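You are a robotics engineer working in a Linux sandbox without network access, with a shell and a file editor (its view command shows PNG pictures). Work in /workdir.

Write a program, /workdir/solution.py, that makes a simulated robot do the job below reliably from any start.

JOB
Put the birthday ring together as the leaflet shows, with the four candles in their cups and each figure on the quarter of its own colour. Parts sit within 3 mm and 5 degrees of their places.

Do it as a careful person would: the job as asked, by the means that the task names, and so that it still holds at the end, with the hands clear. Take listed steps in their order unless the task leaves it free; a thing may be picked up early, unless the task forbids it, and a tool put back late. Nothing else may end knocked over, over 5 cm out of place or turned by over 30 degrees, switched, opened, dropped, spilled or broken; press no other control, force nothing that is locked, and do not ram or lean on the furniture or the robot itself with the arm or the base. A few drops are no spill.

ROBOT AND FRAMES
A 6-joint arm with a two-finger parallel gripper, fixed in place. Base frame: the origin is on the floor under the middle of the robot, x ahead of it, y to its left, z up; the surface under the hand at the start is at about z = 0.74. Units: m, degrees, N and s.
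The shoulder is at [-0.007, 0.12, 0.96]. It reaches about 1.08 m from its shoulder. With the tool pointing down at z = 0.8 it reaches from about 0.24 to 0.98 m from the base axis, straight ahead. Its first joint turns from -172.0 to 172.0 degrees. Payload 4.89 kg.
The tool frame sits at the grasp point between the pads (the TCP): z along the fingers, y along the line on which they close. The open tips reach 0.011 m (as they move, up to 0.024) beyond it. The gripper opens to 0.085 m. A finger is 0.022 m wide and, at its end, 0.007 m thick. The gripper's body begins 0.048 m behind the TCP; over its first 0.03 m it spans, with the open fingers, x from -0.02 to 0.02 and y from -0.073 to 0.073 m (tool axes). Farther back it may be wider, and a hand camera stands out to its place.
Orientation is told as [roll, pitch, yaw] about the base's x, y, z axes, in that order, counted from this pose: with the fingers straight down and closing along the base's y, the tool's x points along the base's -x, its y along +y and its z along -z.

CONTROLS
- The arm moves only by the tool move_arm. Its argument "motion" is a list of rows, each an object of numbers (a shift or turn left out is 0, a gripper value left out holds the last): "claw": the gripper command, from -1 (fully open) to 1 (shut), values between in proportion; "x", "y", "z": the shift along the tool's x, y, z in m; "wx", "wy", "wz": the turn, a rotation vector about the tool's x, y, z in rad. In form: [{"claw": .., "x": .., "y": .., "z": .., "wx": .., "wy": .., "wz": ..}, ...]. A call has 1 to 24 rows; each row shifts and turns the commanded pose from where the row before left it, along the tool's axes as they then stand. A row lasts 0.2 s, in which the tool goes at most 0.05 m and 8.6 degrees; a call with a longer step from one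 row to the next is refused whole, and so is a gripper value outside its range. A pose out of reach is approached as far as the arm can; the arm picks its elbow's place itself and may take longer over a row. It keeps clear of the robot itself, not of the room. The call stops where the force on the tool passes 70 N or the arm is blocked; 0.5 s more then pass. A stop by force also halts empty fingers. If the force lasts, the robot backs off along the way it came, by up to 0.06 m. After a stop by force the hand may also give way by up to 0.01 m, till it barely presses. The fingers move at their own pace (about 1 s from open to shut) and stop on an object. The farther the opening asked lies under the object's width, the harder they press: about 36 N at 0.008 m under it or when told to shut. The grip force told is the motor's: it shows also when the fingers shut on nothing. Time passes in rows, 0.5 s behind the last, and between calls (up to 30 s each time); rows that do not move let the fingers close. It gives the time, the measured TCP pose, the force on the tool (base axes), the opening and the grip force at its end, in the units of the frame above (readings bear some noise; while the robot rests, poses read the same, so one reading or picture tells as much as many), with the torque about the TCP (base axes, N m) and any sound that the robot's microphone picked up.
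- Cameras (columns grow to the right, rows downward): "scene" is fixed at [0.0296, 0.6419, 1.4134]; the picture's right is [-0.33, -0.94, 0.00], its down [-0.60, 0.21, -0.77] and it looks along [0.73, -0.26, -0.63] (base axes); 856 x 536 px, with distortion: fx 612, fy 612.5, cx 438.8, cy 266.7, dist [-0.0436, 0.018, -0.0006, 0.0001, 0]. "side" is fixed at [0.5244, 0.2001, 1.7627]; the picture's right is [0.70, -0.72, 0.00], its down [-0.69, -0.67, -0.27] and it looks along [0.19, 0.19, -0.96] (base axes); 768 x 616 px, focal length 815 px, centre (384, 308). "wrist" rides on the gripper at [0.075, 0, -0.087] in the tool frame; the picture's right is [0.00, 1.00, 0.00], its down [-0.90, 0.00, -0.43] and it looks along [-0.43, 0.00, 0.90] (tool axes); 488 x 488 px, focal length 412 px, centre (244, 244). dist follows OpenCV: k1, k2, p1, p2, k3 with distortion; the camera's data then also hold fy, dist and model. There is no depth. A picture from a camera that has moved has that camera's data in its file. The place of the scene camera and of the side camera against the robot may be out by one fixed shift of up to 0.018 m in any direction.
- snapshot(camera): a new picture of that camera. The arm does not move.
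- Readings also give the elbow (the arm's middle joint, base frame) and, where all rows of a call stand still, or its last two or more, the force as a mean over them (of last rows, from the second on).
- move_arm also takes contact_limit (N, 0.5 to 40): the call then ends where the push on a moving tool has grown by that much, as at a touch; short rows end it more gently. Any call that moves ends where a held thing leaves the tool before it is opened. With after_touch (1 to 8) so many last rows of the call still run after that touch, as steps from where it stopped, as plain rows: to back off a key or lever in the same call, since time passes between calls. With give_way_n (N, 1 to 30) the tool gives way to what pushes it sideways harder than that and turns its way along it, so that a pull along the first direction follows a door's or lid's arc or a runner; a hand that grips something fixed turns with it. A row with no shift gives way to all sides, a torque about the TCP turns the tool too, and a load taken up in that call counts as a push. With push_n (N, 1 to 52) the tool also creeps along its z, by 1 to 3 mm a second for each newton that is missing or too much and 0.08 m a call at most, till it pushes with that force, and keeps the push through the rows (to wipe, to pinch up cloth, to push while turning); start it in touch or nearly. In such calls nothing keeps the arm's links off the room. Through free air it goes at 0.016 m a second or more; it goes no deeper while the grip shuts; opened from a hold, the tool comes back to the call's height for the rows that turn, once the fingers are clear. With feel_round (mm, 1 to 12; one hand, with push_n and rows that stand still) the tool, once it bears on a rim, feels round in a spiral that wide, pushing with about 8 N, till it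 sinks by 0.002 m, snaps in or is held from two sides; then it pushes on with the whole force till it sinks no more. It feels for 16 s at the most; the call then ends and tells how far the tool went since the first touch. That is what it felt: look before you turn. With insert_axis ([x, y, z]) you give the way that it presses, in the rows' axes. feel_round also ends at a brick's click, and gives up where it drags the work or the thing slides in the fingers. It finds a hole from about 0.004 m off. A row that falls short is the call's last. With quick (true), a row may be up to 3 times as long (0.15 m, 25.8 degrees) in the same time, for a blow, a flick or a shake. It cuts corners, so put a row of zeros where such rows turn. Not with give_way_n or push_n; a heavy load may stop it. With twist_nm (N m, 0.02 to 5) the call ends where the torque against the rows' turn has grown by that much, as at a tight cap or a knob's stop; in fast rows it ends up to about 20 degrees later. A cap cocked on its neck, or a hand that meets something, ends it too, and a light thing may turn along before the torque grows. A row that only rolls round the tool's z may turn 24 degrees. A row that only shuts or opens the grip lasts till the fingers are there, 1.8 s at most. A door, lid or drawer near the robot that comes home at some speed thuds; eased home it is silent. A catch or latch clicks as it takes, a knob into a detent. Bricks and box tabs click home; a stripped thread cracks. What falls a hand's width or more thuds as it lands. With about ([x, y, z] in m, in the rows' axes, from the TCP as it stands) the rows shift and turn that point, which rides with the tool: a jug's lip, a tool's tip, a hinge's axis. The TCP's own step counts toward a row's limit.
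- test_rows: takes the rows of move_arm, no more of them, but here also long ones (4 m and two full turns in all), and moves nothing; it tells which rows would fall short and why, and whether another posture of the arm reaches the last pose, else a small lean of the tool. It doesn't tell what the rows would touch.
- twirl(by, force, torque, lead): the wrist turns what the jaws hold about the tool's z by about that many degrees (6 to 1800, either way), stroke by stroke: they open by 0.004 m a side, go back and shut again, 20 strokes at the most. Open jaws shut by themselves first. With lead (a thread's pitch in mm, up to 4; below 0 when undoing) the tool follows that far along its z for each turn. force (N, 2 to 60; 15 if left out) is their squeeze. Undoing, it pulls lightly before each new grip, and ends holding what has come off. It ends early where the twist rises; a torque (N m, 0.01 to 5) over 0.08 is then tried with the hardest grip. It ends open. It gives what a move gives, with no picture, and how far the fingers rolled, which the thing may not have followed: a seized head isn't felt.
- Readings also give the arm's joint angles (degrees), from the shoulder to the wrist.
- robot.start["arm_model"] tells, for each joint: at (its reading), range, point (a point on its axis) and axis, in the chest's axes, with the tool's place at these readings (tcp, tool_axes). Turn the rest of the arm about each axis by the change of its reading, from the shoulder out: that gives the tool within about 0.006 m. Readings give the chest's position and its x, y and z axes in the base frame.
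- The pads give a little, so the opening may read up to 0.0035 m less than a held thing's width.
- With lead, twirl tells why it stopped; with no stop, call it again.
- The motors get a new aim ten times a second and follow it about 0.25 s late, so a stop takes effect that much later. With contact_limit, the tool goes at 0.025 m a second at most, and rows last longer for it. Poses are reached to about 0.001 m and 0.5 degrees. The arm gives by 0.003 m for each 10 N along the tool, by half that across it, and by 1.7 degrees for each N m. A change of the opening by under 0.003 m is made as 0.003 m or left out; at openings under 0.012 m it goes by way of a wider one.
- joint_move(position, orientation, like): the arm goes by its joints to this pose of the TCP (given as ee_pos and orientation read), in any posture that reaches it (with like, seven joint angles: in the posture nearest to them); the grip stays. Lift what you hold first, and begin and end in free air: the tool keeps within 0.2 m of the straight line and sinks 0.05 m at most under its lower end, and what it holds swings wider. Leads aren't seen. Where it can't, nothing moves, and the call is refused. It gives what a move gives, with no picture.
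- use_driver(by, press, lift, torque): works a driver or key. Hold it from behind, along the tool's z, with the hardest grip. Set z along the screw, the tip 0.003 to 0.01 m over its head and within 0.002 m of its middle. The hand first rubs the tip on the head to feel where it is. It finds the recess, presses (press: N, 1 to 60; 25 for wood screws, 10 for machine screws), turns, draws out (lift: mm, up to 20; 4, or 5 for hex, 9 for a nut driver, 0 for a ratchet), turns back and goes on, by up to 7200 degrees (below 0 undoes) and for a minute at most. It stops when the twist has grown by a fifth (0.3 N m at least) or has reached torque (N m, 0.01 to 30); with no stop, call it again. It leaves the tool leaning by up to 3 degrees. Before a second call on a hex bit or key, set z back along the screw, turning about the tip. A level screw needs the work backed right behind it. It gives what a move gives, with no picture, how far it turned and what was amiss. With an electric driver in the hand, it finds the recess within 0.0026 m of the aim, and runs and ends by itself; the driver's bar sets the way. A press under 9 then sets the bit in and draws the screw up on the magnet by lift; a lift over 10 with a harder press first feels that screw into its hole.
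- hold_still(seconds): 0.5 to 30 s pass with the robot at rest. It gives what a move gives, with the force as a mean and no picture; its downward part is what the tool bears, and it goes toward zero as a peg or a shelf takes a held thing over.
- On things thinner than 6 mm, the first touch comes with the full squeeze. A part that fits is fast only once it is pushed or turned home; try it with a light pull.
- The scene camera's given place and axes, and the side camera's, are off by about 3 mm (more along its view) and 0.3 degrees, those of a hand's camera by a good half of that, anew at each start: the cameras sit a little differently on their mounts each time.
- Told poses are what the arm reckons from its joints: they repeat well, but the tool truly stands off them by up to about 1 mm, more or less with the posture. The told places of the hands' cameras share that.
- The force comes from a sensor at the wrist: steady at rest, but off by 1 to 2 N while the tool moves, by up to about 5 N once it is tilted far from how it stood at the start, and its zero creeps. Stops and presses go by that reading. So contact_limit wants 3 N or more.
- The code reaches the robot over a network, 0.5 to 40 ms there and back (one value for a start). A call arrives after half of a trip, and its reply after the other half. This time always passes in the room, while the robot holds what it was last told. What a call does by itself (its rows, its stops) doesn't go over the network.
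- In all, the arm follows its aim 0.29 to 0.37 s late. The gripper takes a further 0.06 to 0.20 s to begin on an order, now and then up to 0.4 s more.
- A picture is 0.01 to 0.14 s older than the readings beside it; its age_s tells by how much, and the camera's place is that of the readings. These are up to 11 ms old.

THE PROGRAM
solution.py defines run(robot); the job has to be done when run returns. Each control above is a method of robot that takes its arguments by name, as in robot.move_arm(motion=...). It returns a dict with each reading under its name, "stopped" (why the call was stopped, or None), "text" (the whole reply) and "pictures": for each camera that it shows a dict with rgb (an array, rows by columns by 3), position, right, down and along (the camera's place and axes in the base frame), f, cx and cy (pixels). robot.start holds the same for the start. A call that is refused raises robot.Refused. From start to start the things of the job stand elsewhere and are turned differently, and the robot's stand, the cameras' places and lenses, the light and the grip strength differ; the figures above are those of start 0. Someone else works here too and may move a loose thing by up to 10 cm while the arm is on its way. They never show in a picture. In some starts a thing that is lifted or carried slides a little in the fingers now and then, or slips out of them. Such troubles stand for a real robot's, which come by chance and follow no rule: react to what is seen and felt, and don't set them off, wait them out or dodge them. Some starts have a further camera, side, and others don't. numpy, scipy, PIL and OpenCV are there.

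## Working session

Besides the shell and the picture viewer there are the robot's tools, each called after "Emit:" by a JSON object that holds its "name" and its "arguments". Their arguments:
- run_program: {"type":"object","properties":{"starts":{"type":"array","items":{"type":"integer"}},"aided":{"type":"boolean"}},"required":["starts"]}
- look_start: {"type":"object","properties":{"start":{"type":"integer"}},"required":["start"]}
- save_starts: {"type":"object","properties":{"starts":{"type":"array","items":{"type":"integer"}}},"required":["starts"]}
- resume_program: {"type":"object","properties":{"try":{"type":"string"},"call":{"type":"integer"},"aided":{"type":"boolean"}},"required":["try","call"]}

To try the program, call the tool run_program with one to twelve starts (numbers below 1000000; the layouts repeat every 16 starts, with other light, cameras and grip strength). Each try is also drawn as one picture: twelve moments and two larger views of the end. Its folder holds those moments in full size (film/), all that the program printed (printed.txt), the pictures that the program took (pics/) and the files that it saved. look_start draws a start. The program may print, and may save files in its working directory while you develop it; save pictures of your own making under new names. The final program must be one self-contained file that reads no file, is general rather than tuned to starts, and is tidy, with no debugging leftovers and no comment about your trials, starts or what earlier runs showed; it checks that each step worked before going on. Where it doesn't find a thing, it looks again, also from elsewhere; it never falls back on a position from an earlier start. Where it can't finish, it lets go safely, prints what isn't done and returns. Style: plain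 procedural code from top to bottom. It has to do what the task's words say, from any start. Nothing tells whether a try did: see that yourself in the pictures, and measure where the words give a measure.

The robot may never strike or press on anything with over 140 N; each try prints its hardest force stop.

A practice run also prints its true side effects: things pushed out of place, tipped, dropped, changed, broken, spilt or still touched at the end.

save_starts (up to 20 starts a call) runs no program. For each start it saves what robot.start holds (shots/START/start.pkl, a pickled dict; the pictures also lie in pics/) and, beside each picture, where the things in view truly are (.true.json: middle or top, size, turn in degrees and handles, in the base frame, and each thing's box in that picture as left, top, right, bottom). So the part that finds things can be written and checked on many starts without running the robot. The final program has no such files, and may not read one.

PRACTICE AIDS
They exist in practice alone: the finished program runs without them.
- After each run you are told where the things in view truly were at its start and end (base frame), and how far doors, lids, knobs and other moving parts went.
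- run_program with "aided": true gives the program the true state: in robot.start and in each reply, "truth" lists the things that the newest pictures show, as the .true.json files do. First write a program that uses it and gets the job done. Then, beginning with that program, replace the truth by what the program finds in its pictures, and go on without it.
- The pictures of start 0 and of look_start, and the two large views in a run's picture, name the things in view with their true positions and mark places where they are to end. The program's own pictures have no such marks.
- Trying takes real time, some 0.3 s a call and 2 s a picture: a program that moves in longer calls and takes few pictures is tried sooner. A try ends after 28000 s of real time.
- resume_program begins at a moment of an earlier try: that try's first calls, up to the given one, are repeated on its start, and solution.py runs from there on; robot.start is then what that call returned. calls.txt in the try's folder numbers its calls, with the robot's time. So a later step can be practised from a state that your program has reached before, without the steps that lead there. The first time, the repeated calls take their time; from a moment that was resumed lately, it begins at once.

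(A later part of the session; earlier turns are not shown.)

```bash
cd /workdir && cp -r src keep/src_020 && cut -c1-220 runs/020_start208/log.txt | grep -v -E "^  line|^move|^MOVE" | head -150; cat dev/tr.sh
```

```text
  move 24 {} t 5.6 [ 0.4914 -0.094   1.0109] [0.1, 0.2, -10.7] err [0.38 0.33 0.9 ] [0.14 0.18 0.17] F [0.2, 0.4, 0.0] [-0.06, 0.03, 0.0] w 0.0851 0.0 mean force: [0.56, -0.14, 0.17]
  move 1 {} t 6.5 [ 0.4913 -0.0938  1.0109] [0.1, 0.2, -10.7] err [0.28 0.53 0.9 ] [0.14 0.18 0.17] F [0.3, 0.4, 0.0] [-0.08, 0.06, 0.0] w 0.0851 0.1 mean force: [0.27, 0.24, 0.03]
 picture 1
  move 13 {} t 9.8 [0.4833 0.1302 1.0108] [-0.2, 0.0, 15.0] err [ 0.62 -0.31  0.77] [-0.19 -0.05 -0.13] F [0.2, -0.4, 0.0] [0.06, 0.02, 0.01] w 0.0851 0.1 mean force: [0.22, 0.19, 0.05]
 picture 2
  move 13 {} t 13.2 [0.3771 0.3285 1.0108] [0.1, 0.0, 41.3] err [ 0.47 -0.37  0.83] [0.08 0.07 0.17] F [0.6, -0.1, 0.5] [0.01, 0.07, 0.01] w 0.0851 0.1 mean force: [0.16, 0.4, 0.26]
 picture 3
  move 13 {} t 16.5 [0.1946 0.4596 1.0108] [0.1, -0.1, 67.1] err [ 0.26 -1.07  0.77] [ 0.13  0.05 -0.03] F [0.1, 0.2, -0.4] [-0.03, 0.0, -0.01] w 0.0851 0.2 mean force: [-0.19, 0.49, -0.24]
 picture 4
  move 13 {} t 19.9 [0.2798 0.6627 1.01  ] [0.1, -0.1, 67.1] err [-0.11 -0.68  0.03] [ 0.13  0.05 -0.03] F [0.2, -0.1, 0.3] [0.02, 0.01, 0.01] w 0.0851 0.1 mean force: [0.33, 0.22, 0.32]
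 picture 5
  move 11 {} t 22.8 [0.4223 0.5829 1.0105] [0.2, 0.1, 54.3] err [ 0.39 -0.51  0.47] [0.04 0.22 0.17] F [-0.1, 0.3, 0.2] [-0.07, -0.01, 0.01] w 0.0851 0.0 mean force: [0.15, 0.19, -0.04]
 picture 6
  move 11 {} t 25.7 [0.5422 0.4727 1.0102] [-0.1, -0.2, 41.2] err [-0.19 -0.83  0.23] [ 0.06 -0.22  0.07] F [-0.4, 1.0, 0.1] [-0.16, -0.05, 0.0] w 0.0851 0.1 mean force: [0.05, 0.43, -0.1]
 picture 7
  move 11 {} t 28.7 [0.6352 0.339  1.0108] [0.0, -0.1, 28.1] err [ 0.24 -0.38  0.79] [ 0.05 -0.09 -0.03] F [-0.5, 0.3, 0.0] [-0.06, -0.07, -0.01] w 0.0851 0.1 mean force: [-0.11, 0.09, 0.07]
 picture 8
  move 11 {} t 31.6 [0.695  0.1877 1.0103] [0.0, -0.2, 15.1] err [-0.04 -0.15  0.33] [ 0.05 -0.19 -0.03] F [0.1, 0.5, 0.4] [-0.09, 0.03, 0.01] w 0.0851 0.1 mean force: [0.16, 0.09, 0.26]
 picture 9
  move 11 {} t 34.6 [0.7195 0.0265 1.0105] [0.1, 0.0, 1.9] err [ 0.01 -0.17  0.49] [ 0.1   0.   -0.23] F [0.3, 0.3, 0.1] [-0.04, 0.05, 0.01] w 0.0851 0.0 mean force: [0.21, 0.04, 0.21]
 picture 10
  move 11 {} t 37.5 [ 0.7072 -0.1359  1.0108] [0.0, 0.0, -10.8] err [ 0.14 -0.04  0.83] [0.   0.   0.07] F [0.1, 0.5, 0.3] [-0.07, 0.02, 0.01] w 0.0851 0.0 mean force: [-0.05, 0.05, 0.25]
 picture 11
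  move 8 {} t 39.8 [ 0.7463 -0.1437  1.0107] [0.0, -14.9, -10.8] err [-0.04 -0.31  0.73] [0.02 0.1  0.07] F [0.1, -0.1, -0.5] [0.0, -0.03, 0.01] w 0.0851 0.1 mean force: [0.3, -0.19, -0.37]
 picture 12
  move 11 {} t 42.8 [0.7599 0.028  1.0107] [0.2, -15.0, 2.1] err [ 0.4  -0.16  0.72] [0.19 0.01 0.03] F [0.1, 0.0, -0.6] [0.0, -0.05, 0.0] w 0.0851 0.1 mean force: [0.26, 0.34, -0.54]
 picture 13
  move 11 {} t 45.7 [0.7337 0.1977 1.0105] [-0.2, -14.9, 14.9] err [ 0.06 -0.58  0.53] [-0.21  0.05 -0.28] F [0.1, -0.3, -0.9] [0.04, -0.06, 0.01] w 0.0851 0.1 mean force: [0.22, 0.18, -0.72]
 picture 14
  move 11 {} t 48.6 [0.6709 0.3586 1.0105] [-0.2, -14.8, 28.0] err [0.67 0.29 0.45] [-0.26  0.09 -0.18] F [0.3, -0.4, -0.7] [0.05, -0.03, 0.01] w 0.0851 0.0 mean force: [0.29, 0.02, -0.87]
 picture 15
  move 11 {} t 51.6 [0.5737 0.5006 1.0101] [0.0, -14.9, 41.0] err [1.23 0.72 0.07] [-0.07  0.08 -0.13] F [0.4, -0.5, -0.4] [0.07, 0.02, 0.01] w 0.0851 0.2 mean force: [0.29, 0.07, -0.56]
 picture 16
  move 11 {} t 54.5 [0.4459 0.6164 1.0103] [0.0, -15.0, 54.0] err [0.54 0.55 0.25] [-0.   -0.   -0.13] F [0.4, -0.1, -0.9] [0.02, 0.02, 0.01] w 0.0851 0.0 mean force: [0.26, 0.06, -0.78]
 picture 17
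  move 11 {} t 57.5 [0.2967 0.7018 1.0099] [0.3, -14.9, 66.9] err [ 1.29  1.55 -0.07] [ 0.02  0.31 -0.15] F [0.7, -0.5, -0.5] [0.09, 0.07, 0.02] w 0.0851 0.0 mean force: [0.13, -0.18, -0.47]
 picture 18
boards [(array([0.93443941, 0.23055043, 0.74      ]), array([[ 0.74314483, -0.66913061,  0.        ],
       [ 0.66913061,  0.74314483,  0.        ],
       [ 0.        ,  0.        ,  1.        ]])), (array([0.56243941, 0.61755043, 0.74      ]), array([[ 0.74314483, -0.66913061,  0.        ],
       [ 0.66913061,  0.74314483,  0.        ],
       [ 0.        ,  0.        ,  1.        ]]))] (array([0.91643941, 0.51255043, 0.74      ]), array([[ 0.77301321,  0.63438992,  0.        ],
       [-0.63438992,  0.77301321,  0.        ],
       [ 0.        ,  0.        ,  1.        ]]))
  refit red quarter p [0.765  0.3874 0.74  ] tilt 0.0 yaw -48.40 share 0.99 seen 965 moved [0.76 0.46 0.  ] TRUE err [ 3.2 -0.2  0. ] tilt 0 yaw -49.0
  refit yellow quarter p [0.4834 0.5723 0.759 ] tilt 0.0 yaw -45.04 share 0.97 seen 1232 moved [0.18 0.26 0.  ] TRUE err [ 2.3 -0.8  0. ] tilt 0 yaw -45.0
  refit green quarter p [0.9329 0.1789 0.759 ] tilt 0.0 yaw -45.37 share 0.97 seen 765 moved [1.59 0.63 0.  ] TRUE err [ 3.1 -0.6  0. ] tilt 0 yaw -46.0
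  refit blue quarter p [0.5471 0.6363 0.759 ] tilt 0.0 yaw -45.12 share 0.97 seen 1068 moved [0.41 0.57 0.  ] TRUE err [3.1 0.1 0. ] tilt 0 yaw -45.0
 stock red quarter p [0.765  0.3874 0.74  ] tilt 0.0 yaw -48.40 None None 0.99 TRUE err [ 3.2 -0.2  0. ] tilt 0 yaw -49.0
 stock yellow quarter p [0.4834 0.5723 0.759 ] tilt 0.0 yaw -45.04 None None 0.97 TRUE err [ 2.3 -0.8  0. ] tilt 0 yaw -45.0
 stock green quarter p [0.9329 0.1789 0.759 ] tilt 0.0 yaw -45.37 None None 0.97 TRUE err [ 3.1 -0.6  0. ] tilt 0 yaw -46.0
 stock blue quarter p [0.5471 0.6363 0.759 ] tilt 0.0 yaw -45.12 None None 0.98 TRUE err [3.1 0.1 0. ] tilt 0 yaw -45.0
 stock toadstool p [0.8607 0.1795 0.759 ] tilt 0.0 yaw 148.23 True None 0.95 TRUE err [ 2.7 -1.5  0.3] tilt 0 yaw -46.0
 stock beehive p [0.4501 0.6028 0.759 ] tilt 0.0 yaw -106.56 True None 0.89 TRUE err [ 2.1 -0.2 -0.4] tilt 0 yaw -45.0
 stock cup p [0.5695 0.4773 0.759 ] tilt 0.0 yaw -156.49 True None 0.93 TRUE err [ 2.5 -0.7 -0. ] tilt 0 yaw -45.0
 stock cup p [0.6605 0.5682 0.759 ] tilt 0.0 yaw 66.23 True None 0.92 TRUE err [ 2.5 -0.8 -0. ] tilt 0 yaw -45.0
 stock cup p [0.615  0.5226 0.759 ] tilt 0.0 yaw 22.34 True None 0.96 TRUE err [ 3.  -0.4 -0. ] tilt 0 yaw -45.0
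 stock cup p [0.7055 0.6135 0.759 ] tilt 0.0 yaw 49.93 True None 0.90 TRUE err [ 2.5 -0.5 -0. ] tilt 0 yaw -45.0
 stock spruce p [0.7841 0.1262 0.7541] tilt 1.5 yaw -115.96 False None 0.92 TRUE err [ 2.8 -1.3  0.7] tilt 0 yaw -31.0
 stock egg p [0.51   0.5424 0.759 ] tilt 0.0 yaw 95.50 True None 0.92 TRUE err [ 2.  -0.6  0.6] tilt 0 yaw -45.0
 stock candle p [0.8029 0.2324 0.759 ] tilt 0.0 yaw 88.97 True None 0.99 TRUE err [ 1.9 -1.6  0. ] tilt 0 yaw -46.0
 stock candle p [0.849  0.2773 0.759 ] tilt 0.0 yaw 96.23 True None 1.00 TRUE err [ 2.  -1.7  0. ] tilt 0 yaw -46.0
 stock candle p [0.8947 0.3218 0.759 ] tilt 0.0 yaw 100.86 True None 0.93 TRUE err [ 1.7 -1.2  0. ] tilt 0 yaw -46.0
 stock candle p [0.9404 0.3665 0.759 ] tilt 0.0 yaw 85.90 True None 0.88 TRUE err [ 2.4 -1.5  0. ] tilt 0 yaw -46.0
  move 24 {} t 68.4 [0.754  0.4953 0.8697] [0.1, -2.2, -84.5] err [ 0.85  0.53 -0.25] [ 0.12 -0.09 -0.26] F [0.4, 0.1, 0.3] [-0.02, 0.05, -0.01] w 0.0851 0.1 
  move 7 {} t 70.5 [0.8368 0.4579 0.8444] [0.1, -0.2, -111.7] err [ 0.42  0.5  -0.09] [-0.22 -0.02  0.06] F [-0.4, 0.4, 0.1] [-0.07, -0.06, 0.0] w 0.0851 0.1 mean force: [0.0, 0.1, 0.32]
 picture 19
  move 13 {} t 73.8 [0.8126 0.4854 0.8352] [-0.3, -19.9, -62.1] err [0.38 0.93 0.12] [-0.04  0.3  -0.45] F [-0.2, -0.2, 0.4] [0.05, -0.04, 0.02] w 0.0851 0.0 mean force: [0.19, -0.02, 0.38]
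 picture 20
  move 14 {} t 77.4 [0.8326 0.4313 0.8437] [10.0, 8.3, -9.4] err [ 0.59  0.06 -0.12] [ 0.32 -0.03 -0.07] F [0.4, 0.0, -0.4] [0.0, 0.08, 0.01] w 0.0851 0.0 mean force: [0.07, 0.24, -0.15]
 picture 21
  move 11 {} t 80.4 [0.8228 0.4421 0.8448] [-0.2, 0.2, 28.0] err [0.28 0.2  0.29] [-0.27  0.08 -0.24] F [-0.1, -0.1, 0.3] [0.02, -0.02, 0.0] w 0.0851 0.0 mean force: [0.25, 0.04, 0.07]
 picture 22
  move 12 {} t 83.5 [0.8173 0.4084 0.8354] [0.0, -20.2, 68.1] err [0.74 0.63 0.3 ] [ 0.19 -0.07 -0.14] F [0.5, -0.2, -1.2] [0.06, 0.06, 0.02] w 0.0851 0.1 mean force: [0.28, 0.14, -0.91]
 picture 23
  move 15 {} t 87.3 [0.8222 0.4667 0.8428] [0.3, 20.1, 118.2] err [0.15 0.54 0.12] [-0.22  0.2  -0.15] F [0.3, 0.5, 0.8] [-0.01, 0.02, -0.02] w 0.0851 0.0 mean force: [0.36, 0.3, 0.56]
 picture 24
  move 13 {} t 90.7 [0.8435 0.4447 0.8443] [-0.1, -0.2, 168.3] err [ 0.39 -0.18 -0.24] [0.14 0.18 0.06] F [0.2, 0.1, 0.0] [-0.02, 0.04, 0.01] w 0.0851 0.0 mean force: [0.01, 0.21, 0.06]
 picture 25
calibrated 7 0.9550614947965941 [ 0.72 -0.35 -0.34] [ 0.121  0.066 -0.015] TRUE err [ 0.7 -0.2  0. ] tilt 0 yaw -49.0
  refit yellow quarter p [0.4817 0.5721 0.759 ] tilt 0.0 yaw -45.00 share 0.97 seen 1235 moved [-1.71 -0.19  0.  ] TRUE err [ 0.6 -1.   0. ] tilt 0 yaw -45.0
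  refit green quarter p [0.9308 0.1797 0.759 ] tilt 0.0 yaw -45.46 share 0.97 seen 764 moved [-1.96  0.69  0.  ] TRUE err [1.2 0.1 0. ] tilt 0 yaw -46.0
  refit blue quarter p [0.5453 0.6358 0.759 ] tilt 0.0 yaw -45.02 share 0.98 seen 1079 moved [-1.91 -0.34  0.  ] TRUE err [ 1.2 -0.3  0. ] tilt 0 yaw -45.0
  refit toadstool p [0.859  0.1803 0.759 ] tilt 0.0 yaw 155.04 share 0.95 seen 541 moved [-1.66  0.83 -0.  ] TRUE err [ 1.  -0.7  0.3] tilt 0 yaw -46.0
  refit beehive p [0.4486 0.6027 0.759 ] tilt 0.0 yaw -131.32 share 0.86 seen 847 moved [-1.5  -0.17  0.  ] TRUE err [ 0.6 -0.3 -0.4] tilt 0 yaw -45.0
  refit cup p [0.5679 0.4773 0.759 ] tilt 0.0 yaw -153.73 share 0.99 seen 490 moved [-1.62 -0.04  0.  ] TRUE err [ 0.9 -0.7 -0. ] tilt 0 yaw -45.0
  refit cup p [0.6585 0.5682 0.759 ] tilt 0.0 yaw 67.68 share 0.93 seen 560 moved [-2.05  0.01  0.  ] TRUE err [ 0.5 -0.8 -0. ] tilt 0 yaw -45.0
  refit cup p [0.6132 0.5227 0.759 ] tilt 0.0 yaw 70.27 share 0.99 seen 509 moved [-1.79  0.04 -0.  ] TRUE err [ 1.2 -0.3 -0.1] tilt 0 yaw -45.0
  refit cup p [0.7039 0.6137 0.759 ] tilt 0.0 yaw 44.20 share 0.88 seen 586 moved [-1.59  0.21  0.  ] TRUE err [ 0.9 -0.3 -0. ] tilt 0 yaw -45.0
  refit spruce p [0.7827 0.1272 0.7542] tilt 1.5 yaw -115.67 share 0.91 seen 597 moved [-1.38  0.91  0.13] TRUE err [ 1.5 -0.4  0.8] tilt 0 yaw -31.0
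  refit egg p [0.5084 0.5422 0.759 ] tilt 0.0 yaw 94.77 share 0.94 seen 589 moved [-1.62 -0.21 -0.  ] TRUE err [ 0.4 -0.8  0.6] tilt 0 yaw -45.0
  refit candle p [0.8014 0.2331 0.759 ] tilt 0.0 yaw 69.81 share 0.98 seen 625 moved [-1.49  0.66  0.  ] TRUE err [ 0.4 -0.9  0. ] tilt 0 yaw -46.0
  refit candle p [0.8475 0.2779 0.759 ] tilt 0.0 yaw 81.82 share 0.99 seen 518 moved [-1.51  0.68  0.  ] TRUE err [ 0.5 -1.1  0. ] tilt 0 yaw -46.0
  refit candle p [0.893  0.3224 0.759 ] tilt 0.0 yaw 94.73 share 0.91 seen 601 moved [-1.72  0.61  0.  ] TRUE err [-0.  -0.6  0. ] tilt 0 yaw -46.0
  refit candle p [0.9386 0.3671 0.759 ] tilt 0.0 yaw 91.61 share 0.87 seen 513 moved [-1.8   0.61  0.  ] TRUE err [ 0.6 -0.9  0. ] tilt 0 yaw -46.0
STEP ('quarter', 'red') red quarter p [0.7625 0.3874 0.74  ] tilt 0.0 yaw -48.50 cost 0.00 (0, 0, 90) True seat [0.6125 0.2974 0.74  ] time 90.7 9
  move 24 {} t 99.7 [0.8347 0.4465 0.8337] [0.0, 0.1, 14.3] err [ 1.28  0.29 -0.44] [-0.02  0.1  -0.13] F [0.2, 0.0, -0.2] [0.0, 0.03, 0.0] w 0.0664 0.1 
  move 12 {} t 102.8 [0.8307 0.4471 0.8286] [-0.1, 0.1, -48.6] err [ 1.24  0.35 -1.28] [ 0.01  0.14 -0.1 ] F [0.5, 0.0, 0.2] [0.01, 0.07, 0.01] w 0.0664 0.1 mean force: [0.52, 0.22, 0.2]
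 picture 26
  refit red quarter p [0.7623 0.3874 0.74  ] tilt 0.0 yaw -48.52 share 0.97 seen 298 moved [-0.11 -0.02  0.  ] TRUE err [ 0.6 -0.3  0. ] tilt 0 yaw -49.0
  move 1 {} t 103.7 [0.8303 0.4471 0.8039] [-0.1, 0.1, -48.6] err [ 0.96  0.36 -0.98] [ 0.01  0.14 -0.08] F [0.5, 0.1, 0.2] [-0.02, 0.07, 0.01] w 0.0664 0.1 
  move 10 {'contact_limit': 5} t 106.4 [0.8305 0.447  0.7637] [-0.1, 0.1, -48.6] err [ 1.16  0.26 -1.18] [ 0.01  0.14 -0.08] F [0.2, 0.3, 1.1] [-0.05, 0.03, 0.02] w 0.0664 0.1 
 picture 27
  refit red quarter p [0.7623 0.3875 0.74  ] tilt 0.0 yaw -48.50 share 0.89 seen 475 moved [-0.04  0.05  0.  ] TRUE err [ 0.6 -0.2  0. ] tilt 0 yaw -49.0
  move 1 {} t 107.4 [0.8294 0.4467 0.7636] [-0.1, 0.1, -48.6] err [ 1.36  0.35 -1.28] [ 0.01  0.14 -0.08] F [0.4, 0.2, 0.3] [-0.02, 0.07, 0.0] w 0.0664 0.1 
  move 1 {} t 108.9 [0.8294 0.4466 0.7638] [-0.1, 0.1, -48.6] err [ 1.36  0.25 -1.08] [ 0.01  0.14 -0.08] F [0.0, -0.1, 0.5] [-0.08, -0.03, -0.02] w 0.0513 31.3 mean force: [0.08, 0.07, 0.69]
  gripped [  0.04 -25.84  23.64] 0.0513
  move 9 {'contact_limit': 25} t 111.4 [0.8296 0.4467 0.7977] [-0.1, 0.1, -48.6] err [ 1.56  0.35 -1.18] [ 0.01  0.14 -0.08] F [0.1, 0.2, -0.8] [-0.03, 0.01, -0.01] w 0.0513 30.7 
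  move 11 {} t 114.3 [0.6802 0.3575 0.813 ] [-0.1, 0.1, -48.6] err [ 0.65  0.83 -0.6 ] [-0. -0. -0.] F [0.4, 0.1, -0.6] [0.0, 0.06, -0.01] w 0.0513 30.6 mean force: [0.09, -0.22, -0.64]
 picture 28
  in hand red quarter kept 0.86 seen 132 [  0.11 -25.88  23.67] [-0.   -0.07 -0.13] TRUE err [ 0.7 -1.2  0.3] tilt 0 yaw -48.0 | free 0.87 [ -0.05 -26.02  23.31] [ 0.35 -0.6  -0.14] apart 1.3 
  move 6 {} t 116.3 [0.6807 0.3577 0.803 ] [-0.1, 0.1, -48.6] err [ 1.03  1.12 -0.63] [-0.05 -0.05  0.13] F [0.3, 0.3, -0.4] [-0.04, 0.03, 0.02] w 0.0513 30.7 mean force: [0.31, 0.12, -0.48]
  move 5 {'contact_limit': 4} t 118.0 [0.6806 0.3575 0.789 ] [-0.1, 0.1, -48.6] err [ 0.93  0.92 -0.13] [-0.05 -0.05  0.13] F [0.2, 0.0, -0.5] [0.01, 0.01, 0.0] w 0.0513 30.7 
 picture 29
  move 2 {} t 119.1 [0.6798 0.3568 0.7878] [-0.1, 0.1, -49.0] err [ 0.92  1.2  -1.33] [-0.05 -0.05 -0.12] F [0.1, 0.3, -0.1] [-0.03, 0.01, 0.0] w 0.0513 30.4 
  move 2 {} t 120.2 [0.6793 0.356  0.7885] [-0.1, 0.1, -48.6] err [ 0.41  0.64 -0.63] [-0.05 -0.05  0.06] F [0.0, 0.3, -0.7] [-0.05, 0.0, 0.0] w 0.0513 30.6 
  move 2 {} t 121.3 [0.68   0.3567 0.7886] [-0.1, 0.1, -48.7] err [ 0.78  0.83 -0.53] [-0.05 -0.05  0.06] F [0.3, 0.1, -0.6] [-0.01, 0.03, -0.01] w 0.0513 30.3 
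  move 24 {'contact_limit': 4} t 126.3 [0.6804 0.3565 0.7638] [-0.1, 0.1, -48.8] err [1.18 0.63 5.7 ] [-0.05 -0.05 -0.04] F [0.4, -0.1, 0.8] [0.07, 0.13, 0.02] w 0.0513 31.0 stopped in row 22: the force on the tool chang
SET red quarter 4 left [ 0.64 -0.07  0.17] F [ 0.4 -0.1  0.8]
  move 1 {} t 127.6 [0.6804 0.3565 0.7638] [-0.1, 0.1, -48.8] err [1.18 0.63 0.  ] [-0.05 -0.05 -0.04] F [0.3, 0.1, 0.5] [-0.02, 0.04, 0.0] w 0.0656 0.1 mean force: [0.24, 0.16, 0.4]
  move 6 {} t 129.5 [0.6804 0.3565 0.8291] [-0.1, 0.1, -48.8] err [0.97 0.7  0.3 ] [-0.05 -0.05 -0.04] F [0.2, 0.2, -0.1] [-0.03, 0.03, -0.01] w 0.0656 0.0 
 picture 30
  seat red quarter p [0.6133 0.2976 0.7407] tilt 0.3 yaw -48.52 share 0.96 seen 299 [0.89 0.18 0.67] TRUE err [ 0.7 -1.   0.3] tilt 0 yaw -49.0
  move 15 {} t 133.7 [0.6861 0.3685 0.8446] [-0.1, 0.0, -112.4] err [0.99 1.1  0.05] [ 0.04  0.09 -0.08] F [-0.1, 0.0, 0.1] [0.0, -0.01, 0.01] w 0.0851 0.2 mean force: [0.18, -0.03, 0.16]
 picture 31
  move 13 {} t 137.1 [0.6623 0.396  0.8354] [-0.4, -20.1, -62.2] err [1.08 1.27 0.28] [-0.26  0.29 -0.02] F [-0.1, 0.2, 0.2] [0.0, -0.05, 0.0] w 0.0851 0.0 mean force: [0.1, 0.23, 0.28]
 picture 32
  move 15 {} t 140.9 [0.7027 0.3534 0.8432] [0.2, 20.1, -12.4] err [0.7  0.82 0.5 ] [ 0.2   0.06 -0.15] F [0.0, 0.1, 0.8] [-0.02, 0.0, 0.01] w 0.0851 0.0 mean force: [0.01, 0.27, 0.67]
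 picture 33
  move 12 {} t 144.0 [0.6723 0.3532 0.8449] [-0.1, 0.2, 27.6] err [1.2  1.14 0.33] [-0.18  0.13 -0.08] F [0.3, 0.1, -0.3] [-0.01, 0.02, 0.01] w 0.0851 0.0 mean force: [0.41, 0.23, -0.03]
 picture 34
  move 12 {} t 147.2 [0.666  0.3186 0.8359] [0.0, -20.0, 67.6] err [1.21 0.61 0.77] [ 0.    0.   -0.08] F [0.6, 0.2, -0.8] [-0.01, 0.07, 0.01] w 0.0851 0.1 mean force: [0.54, 0.06, -0.71]
 picture 35
  move 15 {} t 151.0 [0.6722 0.3775 0.8433] [0.4, 20.1, 117.7] err [1.34 1.17 0.59] [-0.26  0.29 -0.12] F [-0.2, 0.5, 0.6] [-0.01, -0.05, 0.01] w 0.0851 0.1 mean force: [0.08, 0.37, 0.49]
 picture 36
  move 13 {} t 154.3 [0.6929 0.3558 0.845 ] [0.0, 0.1, 167.4] err [1.2  0.96 0.42] [-0.02 -0.1  -0.28] F [0.1, 0.2, 0.2] [-0.03, 0.02, 0.01] w 0.0851 0.0 mean force: [0.16, 0.34, -0.04]
 picture 37
calibrated 7 0.9824144486692015 [ 0.81 -0.4  -0.21] [ 0.1    0.053 -0.017] TRUE err [ 0.8 -1.1  0. ] tilt 0 yaw -49.0
  refit yellow quarter p [0.4818 0.5721 0.759 ] tilt 0.0 yaw -44.99 share 0.97 seen 1235 moved [0.05 0.08 0.  ] TRUE err [ 0.7 -0.9  0. ] tilt 0 yaw -45.0
  refit green quarter p [0.9309 0.1797 0.759 ] tilt 0.0 yaw -45.44 share 0.97 seen 764 moved [0.12 0.04 0.  ] TRUE err [1.3 0.2 0. ] tilt 0 yaw -46.0
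  refit blue quarter p [0.5454 0.6359 0.759 ] tilt 0.0 yaw -45.02 share 0.98 seen 1079 moved [0.07 0.09 0.  ] TRUE err [ 1.3 -0.2  0. ] tilt 0 yaw -45.0
  refit toadstool p [0.8591 0.1804 0.759 ] tilt 0.0 yaw 152.01 share 0.94 seen 542 moved [ 0.09  0.03 -0.  ] TRUE err [ 1.1 -0.6  0.3] tilt 0 yaw -46.0
  refit beehive p [0.4487 0.6028 0.759 ] tilt 0.0 yaw -141.11 share 0.87 seen 843 moved [0.04 0.11 0.  ] TRUE err [ 0.7 -0.2 -0.4] tilt 0 yaw -45.0
  refit cup p [0.568  0.4774 0.759 ] tilt 0.0 yaw -134.89 share 0.99 seen 490 moved [ 0.1   0.09 -0.  ] TRUE err [ 1.  -0.6 -0.1] tilt 0 yaw -45.0
  refit cup p [0.6586 0.5682 0.759 ] tilt 0.0 yaw 67.34 share 0.93 seen 559 moved [0.09 0.06 0.  ] TRUE err [ 0.6 -0.8 -0. ] tilt 0 yaw -45.0
  refit cup p [0.6133 0.5227 0.759 ] tilt 0.0 yaw 73.20 share 0.98 seen 508 moved [ 0.08  0.09 -0.  ] TRUE err [ 1.3 -0.3 -0.1] tilt 0 yaw -45.0
  refit cup p [0.704  0.6138 0.759 ] tilt 0.0 yaw 41.48 share 0.88 seen 585 moved [0.07 0.09 0.  ] TRUE err [ 1.  -0.2 -0. ] tilt 0 yaw -45.0
  refit spruce p [0.7828 0.1271 0.7542] tilt 1.4 yaw -116.20 share 0.91 seen 631 moved [ 0.12  0.04 -0.04] TRUE err [ 1.6 -0.4  0.8] tilt 0 yaw -31.0
  refit egg p [0.5085 0.5423 0.759 ] tilt 0.0 yaw 95.48 share 0.94 seen 590 moved [ 0.09  0.11 -0.  ] TRUE err [ 0.5 -0.7  0.6] tilt 0 yaw -45.0
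  refit candle p [0.8015 0.2331 0.759 ] tilt 0.0 yaw 62.32 share 0.98 seen 625 moved [0.14 0.06 0.  ] TRUE err [ 0.5 -0.9  0. ] tilt 0 yaw -46.0
#!/bin/bash
# tr.sh dir pattern before after : compact log round a pattern
grep -v -E "^ stock|^    \[|^  line" runs/$1/log.txt | awk -v M="$5" '!/^  move/ || M' | tr '\n' '~' | sed -E 's/( picture [0-9]+~)+( picture [0-9]+~)/\2/g' | tr '~' '\n' | grep -m${6:-1} -B$3 -A$4 -E "$2" | cut -c1-${W:-210}
```

```bash
cd /workdir && grep -v -E "^  move|^ stock|^  line|refit (cup|candle|toad|bee|spruce|egg)" runs/020_start208/log.txt | tr '\n' '~' | sed -E 's/( picture [0-9]+~)+( picture [0-9]+~)/\2/g' | tr '~' '\n' | awk '/STEP.*yellow/{f=1} f' | head -90 | cut -c1-200; cat dev/x_drop2.py
```

```text
STEP ('quarter', 'yellow') yellow quarter p [0.4818 0.5721 0.759 ] tilt 0.0 yaw -44.99 cost 0.00 (0, 0, 90) True seat [0.6136 0.2975 0.74  ] time 154.3 12
 picture 38
  refit yellow quarter p [0.4814 0.572  0.759 ] tilt 0.0 yaw -45.01 share 0.98 seen 296 moved [-0.37 -0.19  0.  ] TRUE err [ 0.3 -1.1  0. ] tilt 0 yaw -45.0
 picture 39
  refit yellow quarter p [0.4813 0.572  0.759 ] tilt 0.0 yaw -45.03 share 0.89 seen 488 moved [-0.04  0.03  0.  ] TRUE err [ 0.3 -1.1  0. ] tilt 0 yaw -45.0
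  gripped [  0.81 -25.99  23.88] 0.0517
DROP ('quarter', 'yellow') 13 18 [0.682 0.395 0.847]
TROUBLE the yellow quarter slipped out of the fingers 181.0
 picture 43
  seat yellow quarter p [0.615  0.3    0.7416] tilt 0.4 yaw 42.74 share 0.03 seen 805 [1.49 2.48 1.58] TRUE err [-111.7    9.1    1.4] tilt 0 yaw -48.0
  find ring 0 0.96 TRUE err [ 0.8 -0.9 -0. ] tilt 0 yaw -48.0
  refit red quarter p [0.6133 0.2948 0.74  ] tilt 0.0 yaw -47.63 share 0.96 seen 1192 moved [-0.  0. -0.] TRUE err [ 0.8 -0.9 -0. ] tilt 0 yaw -48.0
  refit green quarter p [0.9307 0.1795 0.759 ] tilt 0.0 yaw -45.42 share 0.51 seen 96 moved [-0.28 -0.12 -0.  ] TRUE err [1. 0. 0.] tilt 0 yaw -46.0
  refit yellow quarter p [0.6263 0.5305 0.7639] tilt 12.1 yaw -155.18 share 0.65 seen 1059 moved [-0.03 -0.02 -0.03] TRUE err [ 1.  -0.3 -0.3] tilt 167 yaw 25.0
 picture 46
  examined yellow quarter p [0.6259 0.5303 0.7631] tilt 11.6 yaw -155.14 0.60 TRUE err [ 0.7 -0.5 -0.4] tilt 167 yaw 25.0
STEP ('quarter', 'yellow') yellow quarter p [0.6259 0.5303 0.7631] tilt 11.6 yaw -155.14 cost 0.23 (180, 0, 90) True seat [0.6133 0.2948 0.74  ] time 216.1 14
 picture 47
  refit yellow quarter p [0.6259 0.5301 0.7653] tilt 12.7 yaw -155.10 share 0.65 seen 305 moved [-0.17 -0.04  0.44] TRUE err [ 0.6 -0.5  0.2] tilt 167 yaw 25.0
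 picture 48
  refit yellow quarter p [0.6259 0.5302 0.7661] tilt 13.2 yaw -155.19 share 0.60 seen 516 moved [-0.13  0.08 -0.13] TRUE err [ 0.5 -0.5  0.2] tilt 167 yaw 25.0
  gripped [ 0.16 25.71 24.87] 0.0517
 picture 49
  in hand yellow quarter kept 0.44 seen 159 [ 0.   26.02 24.9 ] [-0.    0.03 -0.08] TRUE err [ 0.6 -0.9  0.1] tilt 179 yaw -137.0 | free 0.50 [-0.19 25.7  26.7 ] [ 0.17 -1.8   0.21] apart 3.1 
  ring share 0.67 seen 134 [[-0.4, 0.1]]
    ['[ 0.4 -0.8 -0. ] tilt 0 yaw -48.0']
 picture 50
  ring share 0.67 seen 165 [[-0.0, 0.0]]
    ['[ 0.4 -0.8 -0. ] tilt 0 yaw -48.0']
SET yellow quarter 4 left [ 0.26  0.04 21.81] F [ 0.4  0.4 -1.2]
SET yellow quarter 7 left [-0.17 -0.08 12.91] F [-0.1  0.   0.7]
TROUBLE the yellow quarter did not go home 248.4
 picture 51
  in hand yellow quarter kept 0.26 seen 153 [-0.42 25.55 24.9 ] [ 0.  -0.  -0.1] TRUE err [ 0.5 -0.1 -1. ] tilt 171 yaw -137.0 | free 0.35 [ 0.06 25.69 27.1 ] [ 0.16  2.1  -0.08] apart 5.8 
TROUBLE the yellow quarter is not seen in the fingers 253.5
 picture 52
  in hand yellow quarter kept 0.25 seen 153 [ 0.12 26.35 24.9 ] [ 0.   -0.01 -0.92] TRUE err [ 1.2 -0.6 -1. ] tilt 171 yaw -137.0 | free 0.33 [ 0.06 25.73 26.97] [ 0.15  2.12 -0.11] apart 5.6 
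TROUBLE the yellow quarter is not seen in the fingers 258.3
 picture 53
  in hand yellow quarter kept 0.28 seen 153 [ 0.19 26.46 24.9 ] [ 0.   -0.   -1.03] TRUE err [ 1.6 -1.  -1.1] tilt 171 yaw -137.0 | free 0.30 [-0.48 25.64 28.1 ] [ 0.   -0.57  0.09] apart 5.6 
TROUBLE the yellow quarter is not seen in the fingers 263.1
 picture 57
  seat yellow quarter p [0.613  0.2949 0.74  ] tilt 0.0 yaw 42.44 share 0.00 seen 302 [0. 0. 0.] TRUE err [  0.7   0.3 -25. ] tilt 179 yaw -137.0
  refit yellow quarter p [0.26   0.5474 0.7394] tilt 0.7 yaw -123.97 share 0.67 seen 1258 moved [ 0.01  0.01 -0.02] TRUE err [ 0.6 -0.5  0.3] tilt 180 yaw 56.0
 picture 60
  examined yellow quarter p [0.2596 0.5474 0.7397] tilt 0.4 yaw -124.03 0.62 TRUE err [ 0.2 -0.6  0.3] tilt 180 yaw 56.0
STEP ('quarter', 'yellow') yellow quarter p [0.2596 0.5474 0.7397] tilt 0.4 yaw -124.03 cost 0.00 (180, 0, 90) True seat [0.613  0.2949 0.74  ] time 313.8 18
 picture 61
  refit yellow quarter p [0.2593 0.5475 0.7397] tilt 0.4 yaw -123.93 share 0.67 seen 281 moved [-0.17  0.18  0.  ] TRUE err [ 0.  -0.4  0.3] tilt 180 yaw 56.0
 picture 62
  refit yellow quarter p [0.2593 0.5474 0.7397] tilt 0.4 yaw -123.91 share 0.60 seen 478 moved [-0.03 -0.05  0.  ] TRUE err [-0.  -0.5  0.3] tilt 180 yaw 56.0
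  gripped [ 0.62 25.91 24.35] 0.0513
 picture 63
  in hand yellow quarter kept 0.37 seen 146 [ 0.45 25.75 24.36] [-0.    0.    0.16] TRUE err [ 1.1 -0.3  0.9] tilt 180 yaw -138.0 | free 0.46 [ 0.41 25.67 25.4 ] [-0.02 -0.53  0.3 ] apart 2.1 
  ring share 0.67 seen 140 [[0.6, 0.1]]
    ['[ 1.  -0.6 -0. ] tilt 0 yaw -48.0']
 picture 64
  ring share 0.67 seen 159 [[-0.0, -0.0]]
    ['[ 1.  -0.6 -0. ] tilt 0 yaw -48.0']
SET yellow quarter 4 left [ 0.4  -0.09 22.2 ] F [ 0.4  0.5 -0.2]
SET yellow quarter 7 left [ 0.25 -0.11 13.61] F [0.  0.2 1.2]
TROUBLE the yellow quarter did not go home 346.0
 picture 65
  in hand yellow quarter kept 0.27 seen 141 [-0.39 25.43 24.36] [0.   0.   0.23] TRUE err [-0.2 -1.  -0.5] tilt 170 yaw -138.0 | free 0.32 [ 0.19 25.68 27.02] [-0.14  1.34  0.15] apart 5.5 
TROUBLE the yellow quarter is not seen in the fingers 351.0
 picture 66
  in hand yellow quarter kept 0.26 seen 144 [-0.36 25.45 24.36] [0.  0.  0.2] TRUE err [ 0.1 -1.  -0.4] tilt 170 yaw -137.0 | free 0.36 [ 0.21 25.64 27.04] [-0.08  1.57  0.17] apart 5.7 
  ring share 0.70 seen 138 [[-0.1, -0.3]]
    ['[ 0.8 -0.9 -0. ] tilt 0 yaw -48.0']
 picture 67
  ring share 0.65 seen 155 [[-0.0, 0.0]]
    ['[ 0.8 -0.9 -0. ] tilt 0 yaw -48.0']
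SET yellow quarter 4 left [-0.24  0.05 13.44] F [ 0.1 -0.1  0.6]
SET yellow quarter 7 left [-0.14  0.05 13.34] F [ 0.4 -0.2  0.8]
FELT left 11.2
TROUBLE the yellow quarter did not go home 384.8
 picture 68
  in hand yellow quarter kept 0.30 seen 142 [-0.49 25.42 24.36] [-0.    0.    0.08] TRUE err [ 0.8 -0.4 -1.1] tilt 171 yaw -137.0 | free 0.40 [-0.36 25.14 26.92] [ 0.01  2.67 -0.13] apart 7.0 
  ring share 0.42 seen 114 [[-0.8, 8.2]]
    ['[-5.3  7.6 -0. ] tilt 0 yaw -58.0']
 picture 69
  ring share 0.37 seen 134 [[0.0, -0.0]]
TROUBLE the ring has moved 394.5
 picture 73
  find ring 0 0.90 TRUE err [ 0.9 -0.6 -0. ] tilt 0 yaw -58.0
  refit red quarter p [0.6096 0.3068 0.74  ] tilt 0.0 yaw -58.12 share 0.90 seen 173 moved [ 0.04 -0.07 -0.  ] TRUE err [ 0.9 -0.7 -0. ] tilt 0 yaw -58.0
 picture 77
  seat yellow quarter p [0.6096 0.3068 0.74  ] tilt 0.0 yaw 31.88 share 0.00 seen 305 [0. 0. 0.] TRUE err [  9.1   5.2 -26. ] tilt 171 yaw -140.0
  refit yellow quarter p [0.2596 0.5465 0.74  ] tilt 0.0 yaw -124.00 share 0.67 seen 1255 moved [ 0.02 -0.02  0.  ] TRUE err [ 1.3 -0.5  0. ] tilt 180 yaw 56.0
STEP ('quarter', 'yellow') yellow quarter p [0.2596 0.5465 0.74  ] tilt 0.0 yaw -124.00 cost 0.32 (0, 0, 98) True seat [0.6096 0.3068 0.74  ] time 448.9 22

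# simulated slips along the real path, and a ring that is not where it is believed to be
_rng, _dropped, _plan = [None], [], {}
_real_pick_up, _real_send = pick_up, send
def pick_up(robot, part, grip):
    _real_pick_up(robot, part, grip)
    if _rng[0] is None:
        _rng[0] = np.random.default_rng(int(robot.start["pictures"]["wrist"]["rgb"].sum()) % 100000 + SEED)
        _plan["steps"] = [STEPS[k] for group in DROP_GROUPS for k in [int(_rng[0].choice(group))]]
        _plan["shift"] = STEPS[int(_rng[0].choice(SHIFT_AT))] if SHIFT_AT else None
    step = next_step()
    if step in _plan["steps"] and step not in _dropped:
        _dropped.append(step)
        _plan["at"] = float(_rng[0].choice(DROP_SHARES))
    elif step == _plan["shift"]:
        _plan["shift"] = None
        ring = [p for p in world["parts"] if p.get("step")]
        before = dict(p=ring[0]["p"], R=np.eye(3))
        d = _rng[0].uniform(0.015, 0.06) * heading(_rng[0].uniform(0, 360))
        move_along(ring + [world["site"]], before, dict(p=before["p"] + d, R=about_z(_rng[0].uniform(-12, 12))))
        log("SHIFT", step, d); print("SHIFT", step, d.round(3))
def send(robot, poses, opening=None, **options):
    if "at" in _plan and world["held"] is not None and len(poses) > 3 and not options:
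        k = int(_plan.pop("at") * len(poses))
        _real_send(robot, [world["aim"]] + poses[:k])
        log("DROP", next_step(), k, len(poses), world["at"].round(3)); print("DROP", next_step(), k, len(poses))
        w = world["held_width"]
        kick = _rng[0].normal(size=2) * 0.003
        take_readings(robot.move_arm(motion=[dict(claw=claw_for(w + 0.008), x=kick[0], y=kick[1])] + [dict(x=kick[0], y=kick[1])] * 2 + [dict(z=-0.002)] * 3))
        world["aim"] = (world["at"], world["axes"])
        _real_send(robot, [world["aim"]] + poses[k:], w - 0.006)
    return _real_send(robot, poses, opening, **options)
SEED, DROP_GROUPS, DROP_SHARES, SHIFT_AT = 0, ((0, 1), (2, 3)), (0, 0.15, 0.3, 0.5, 0.75), (1, 2, 5, 9, 14)
```

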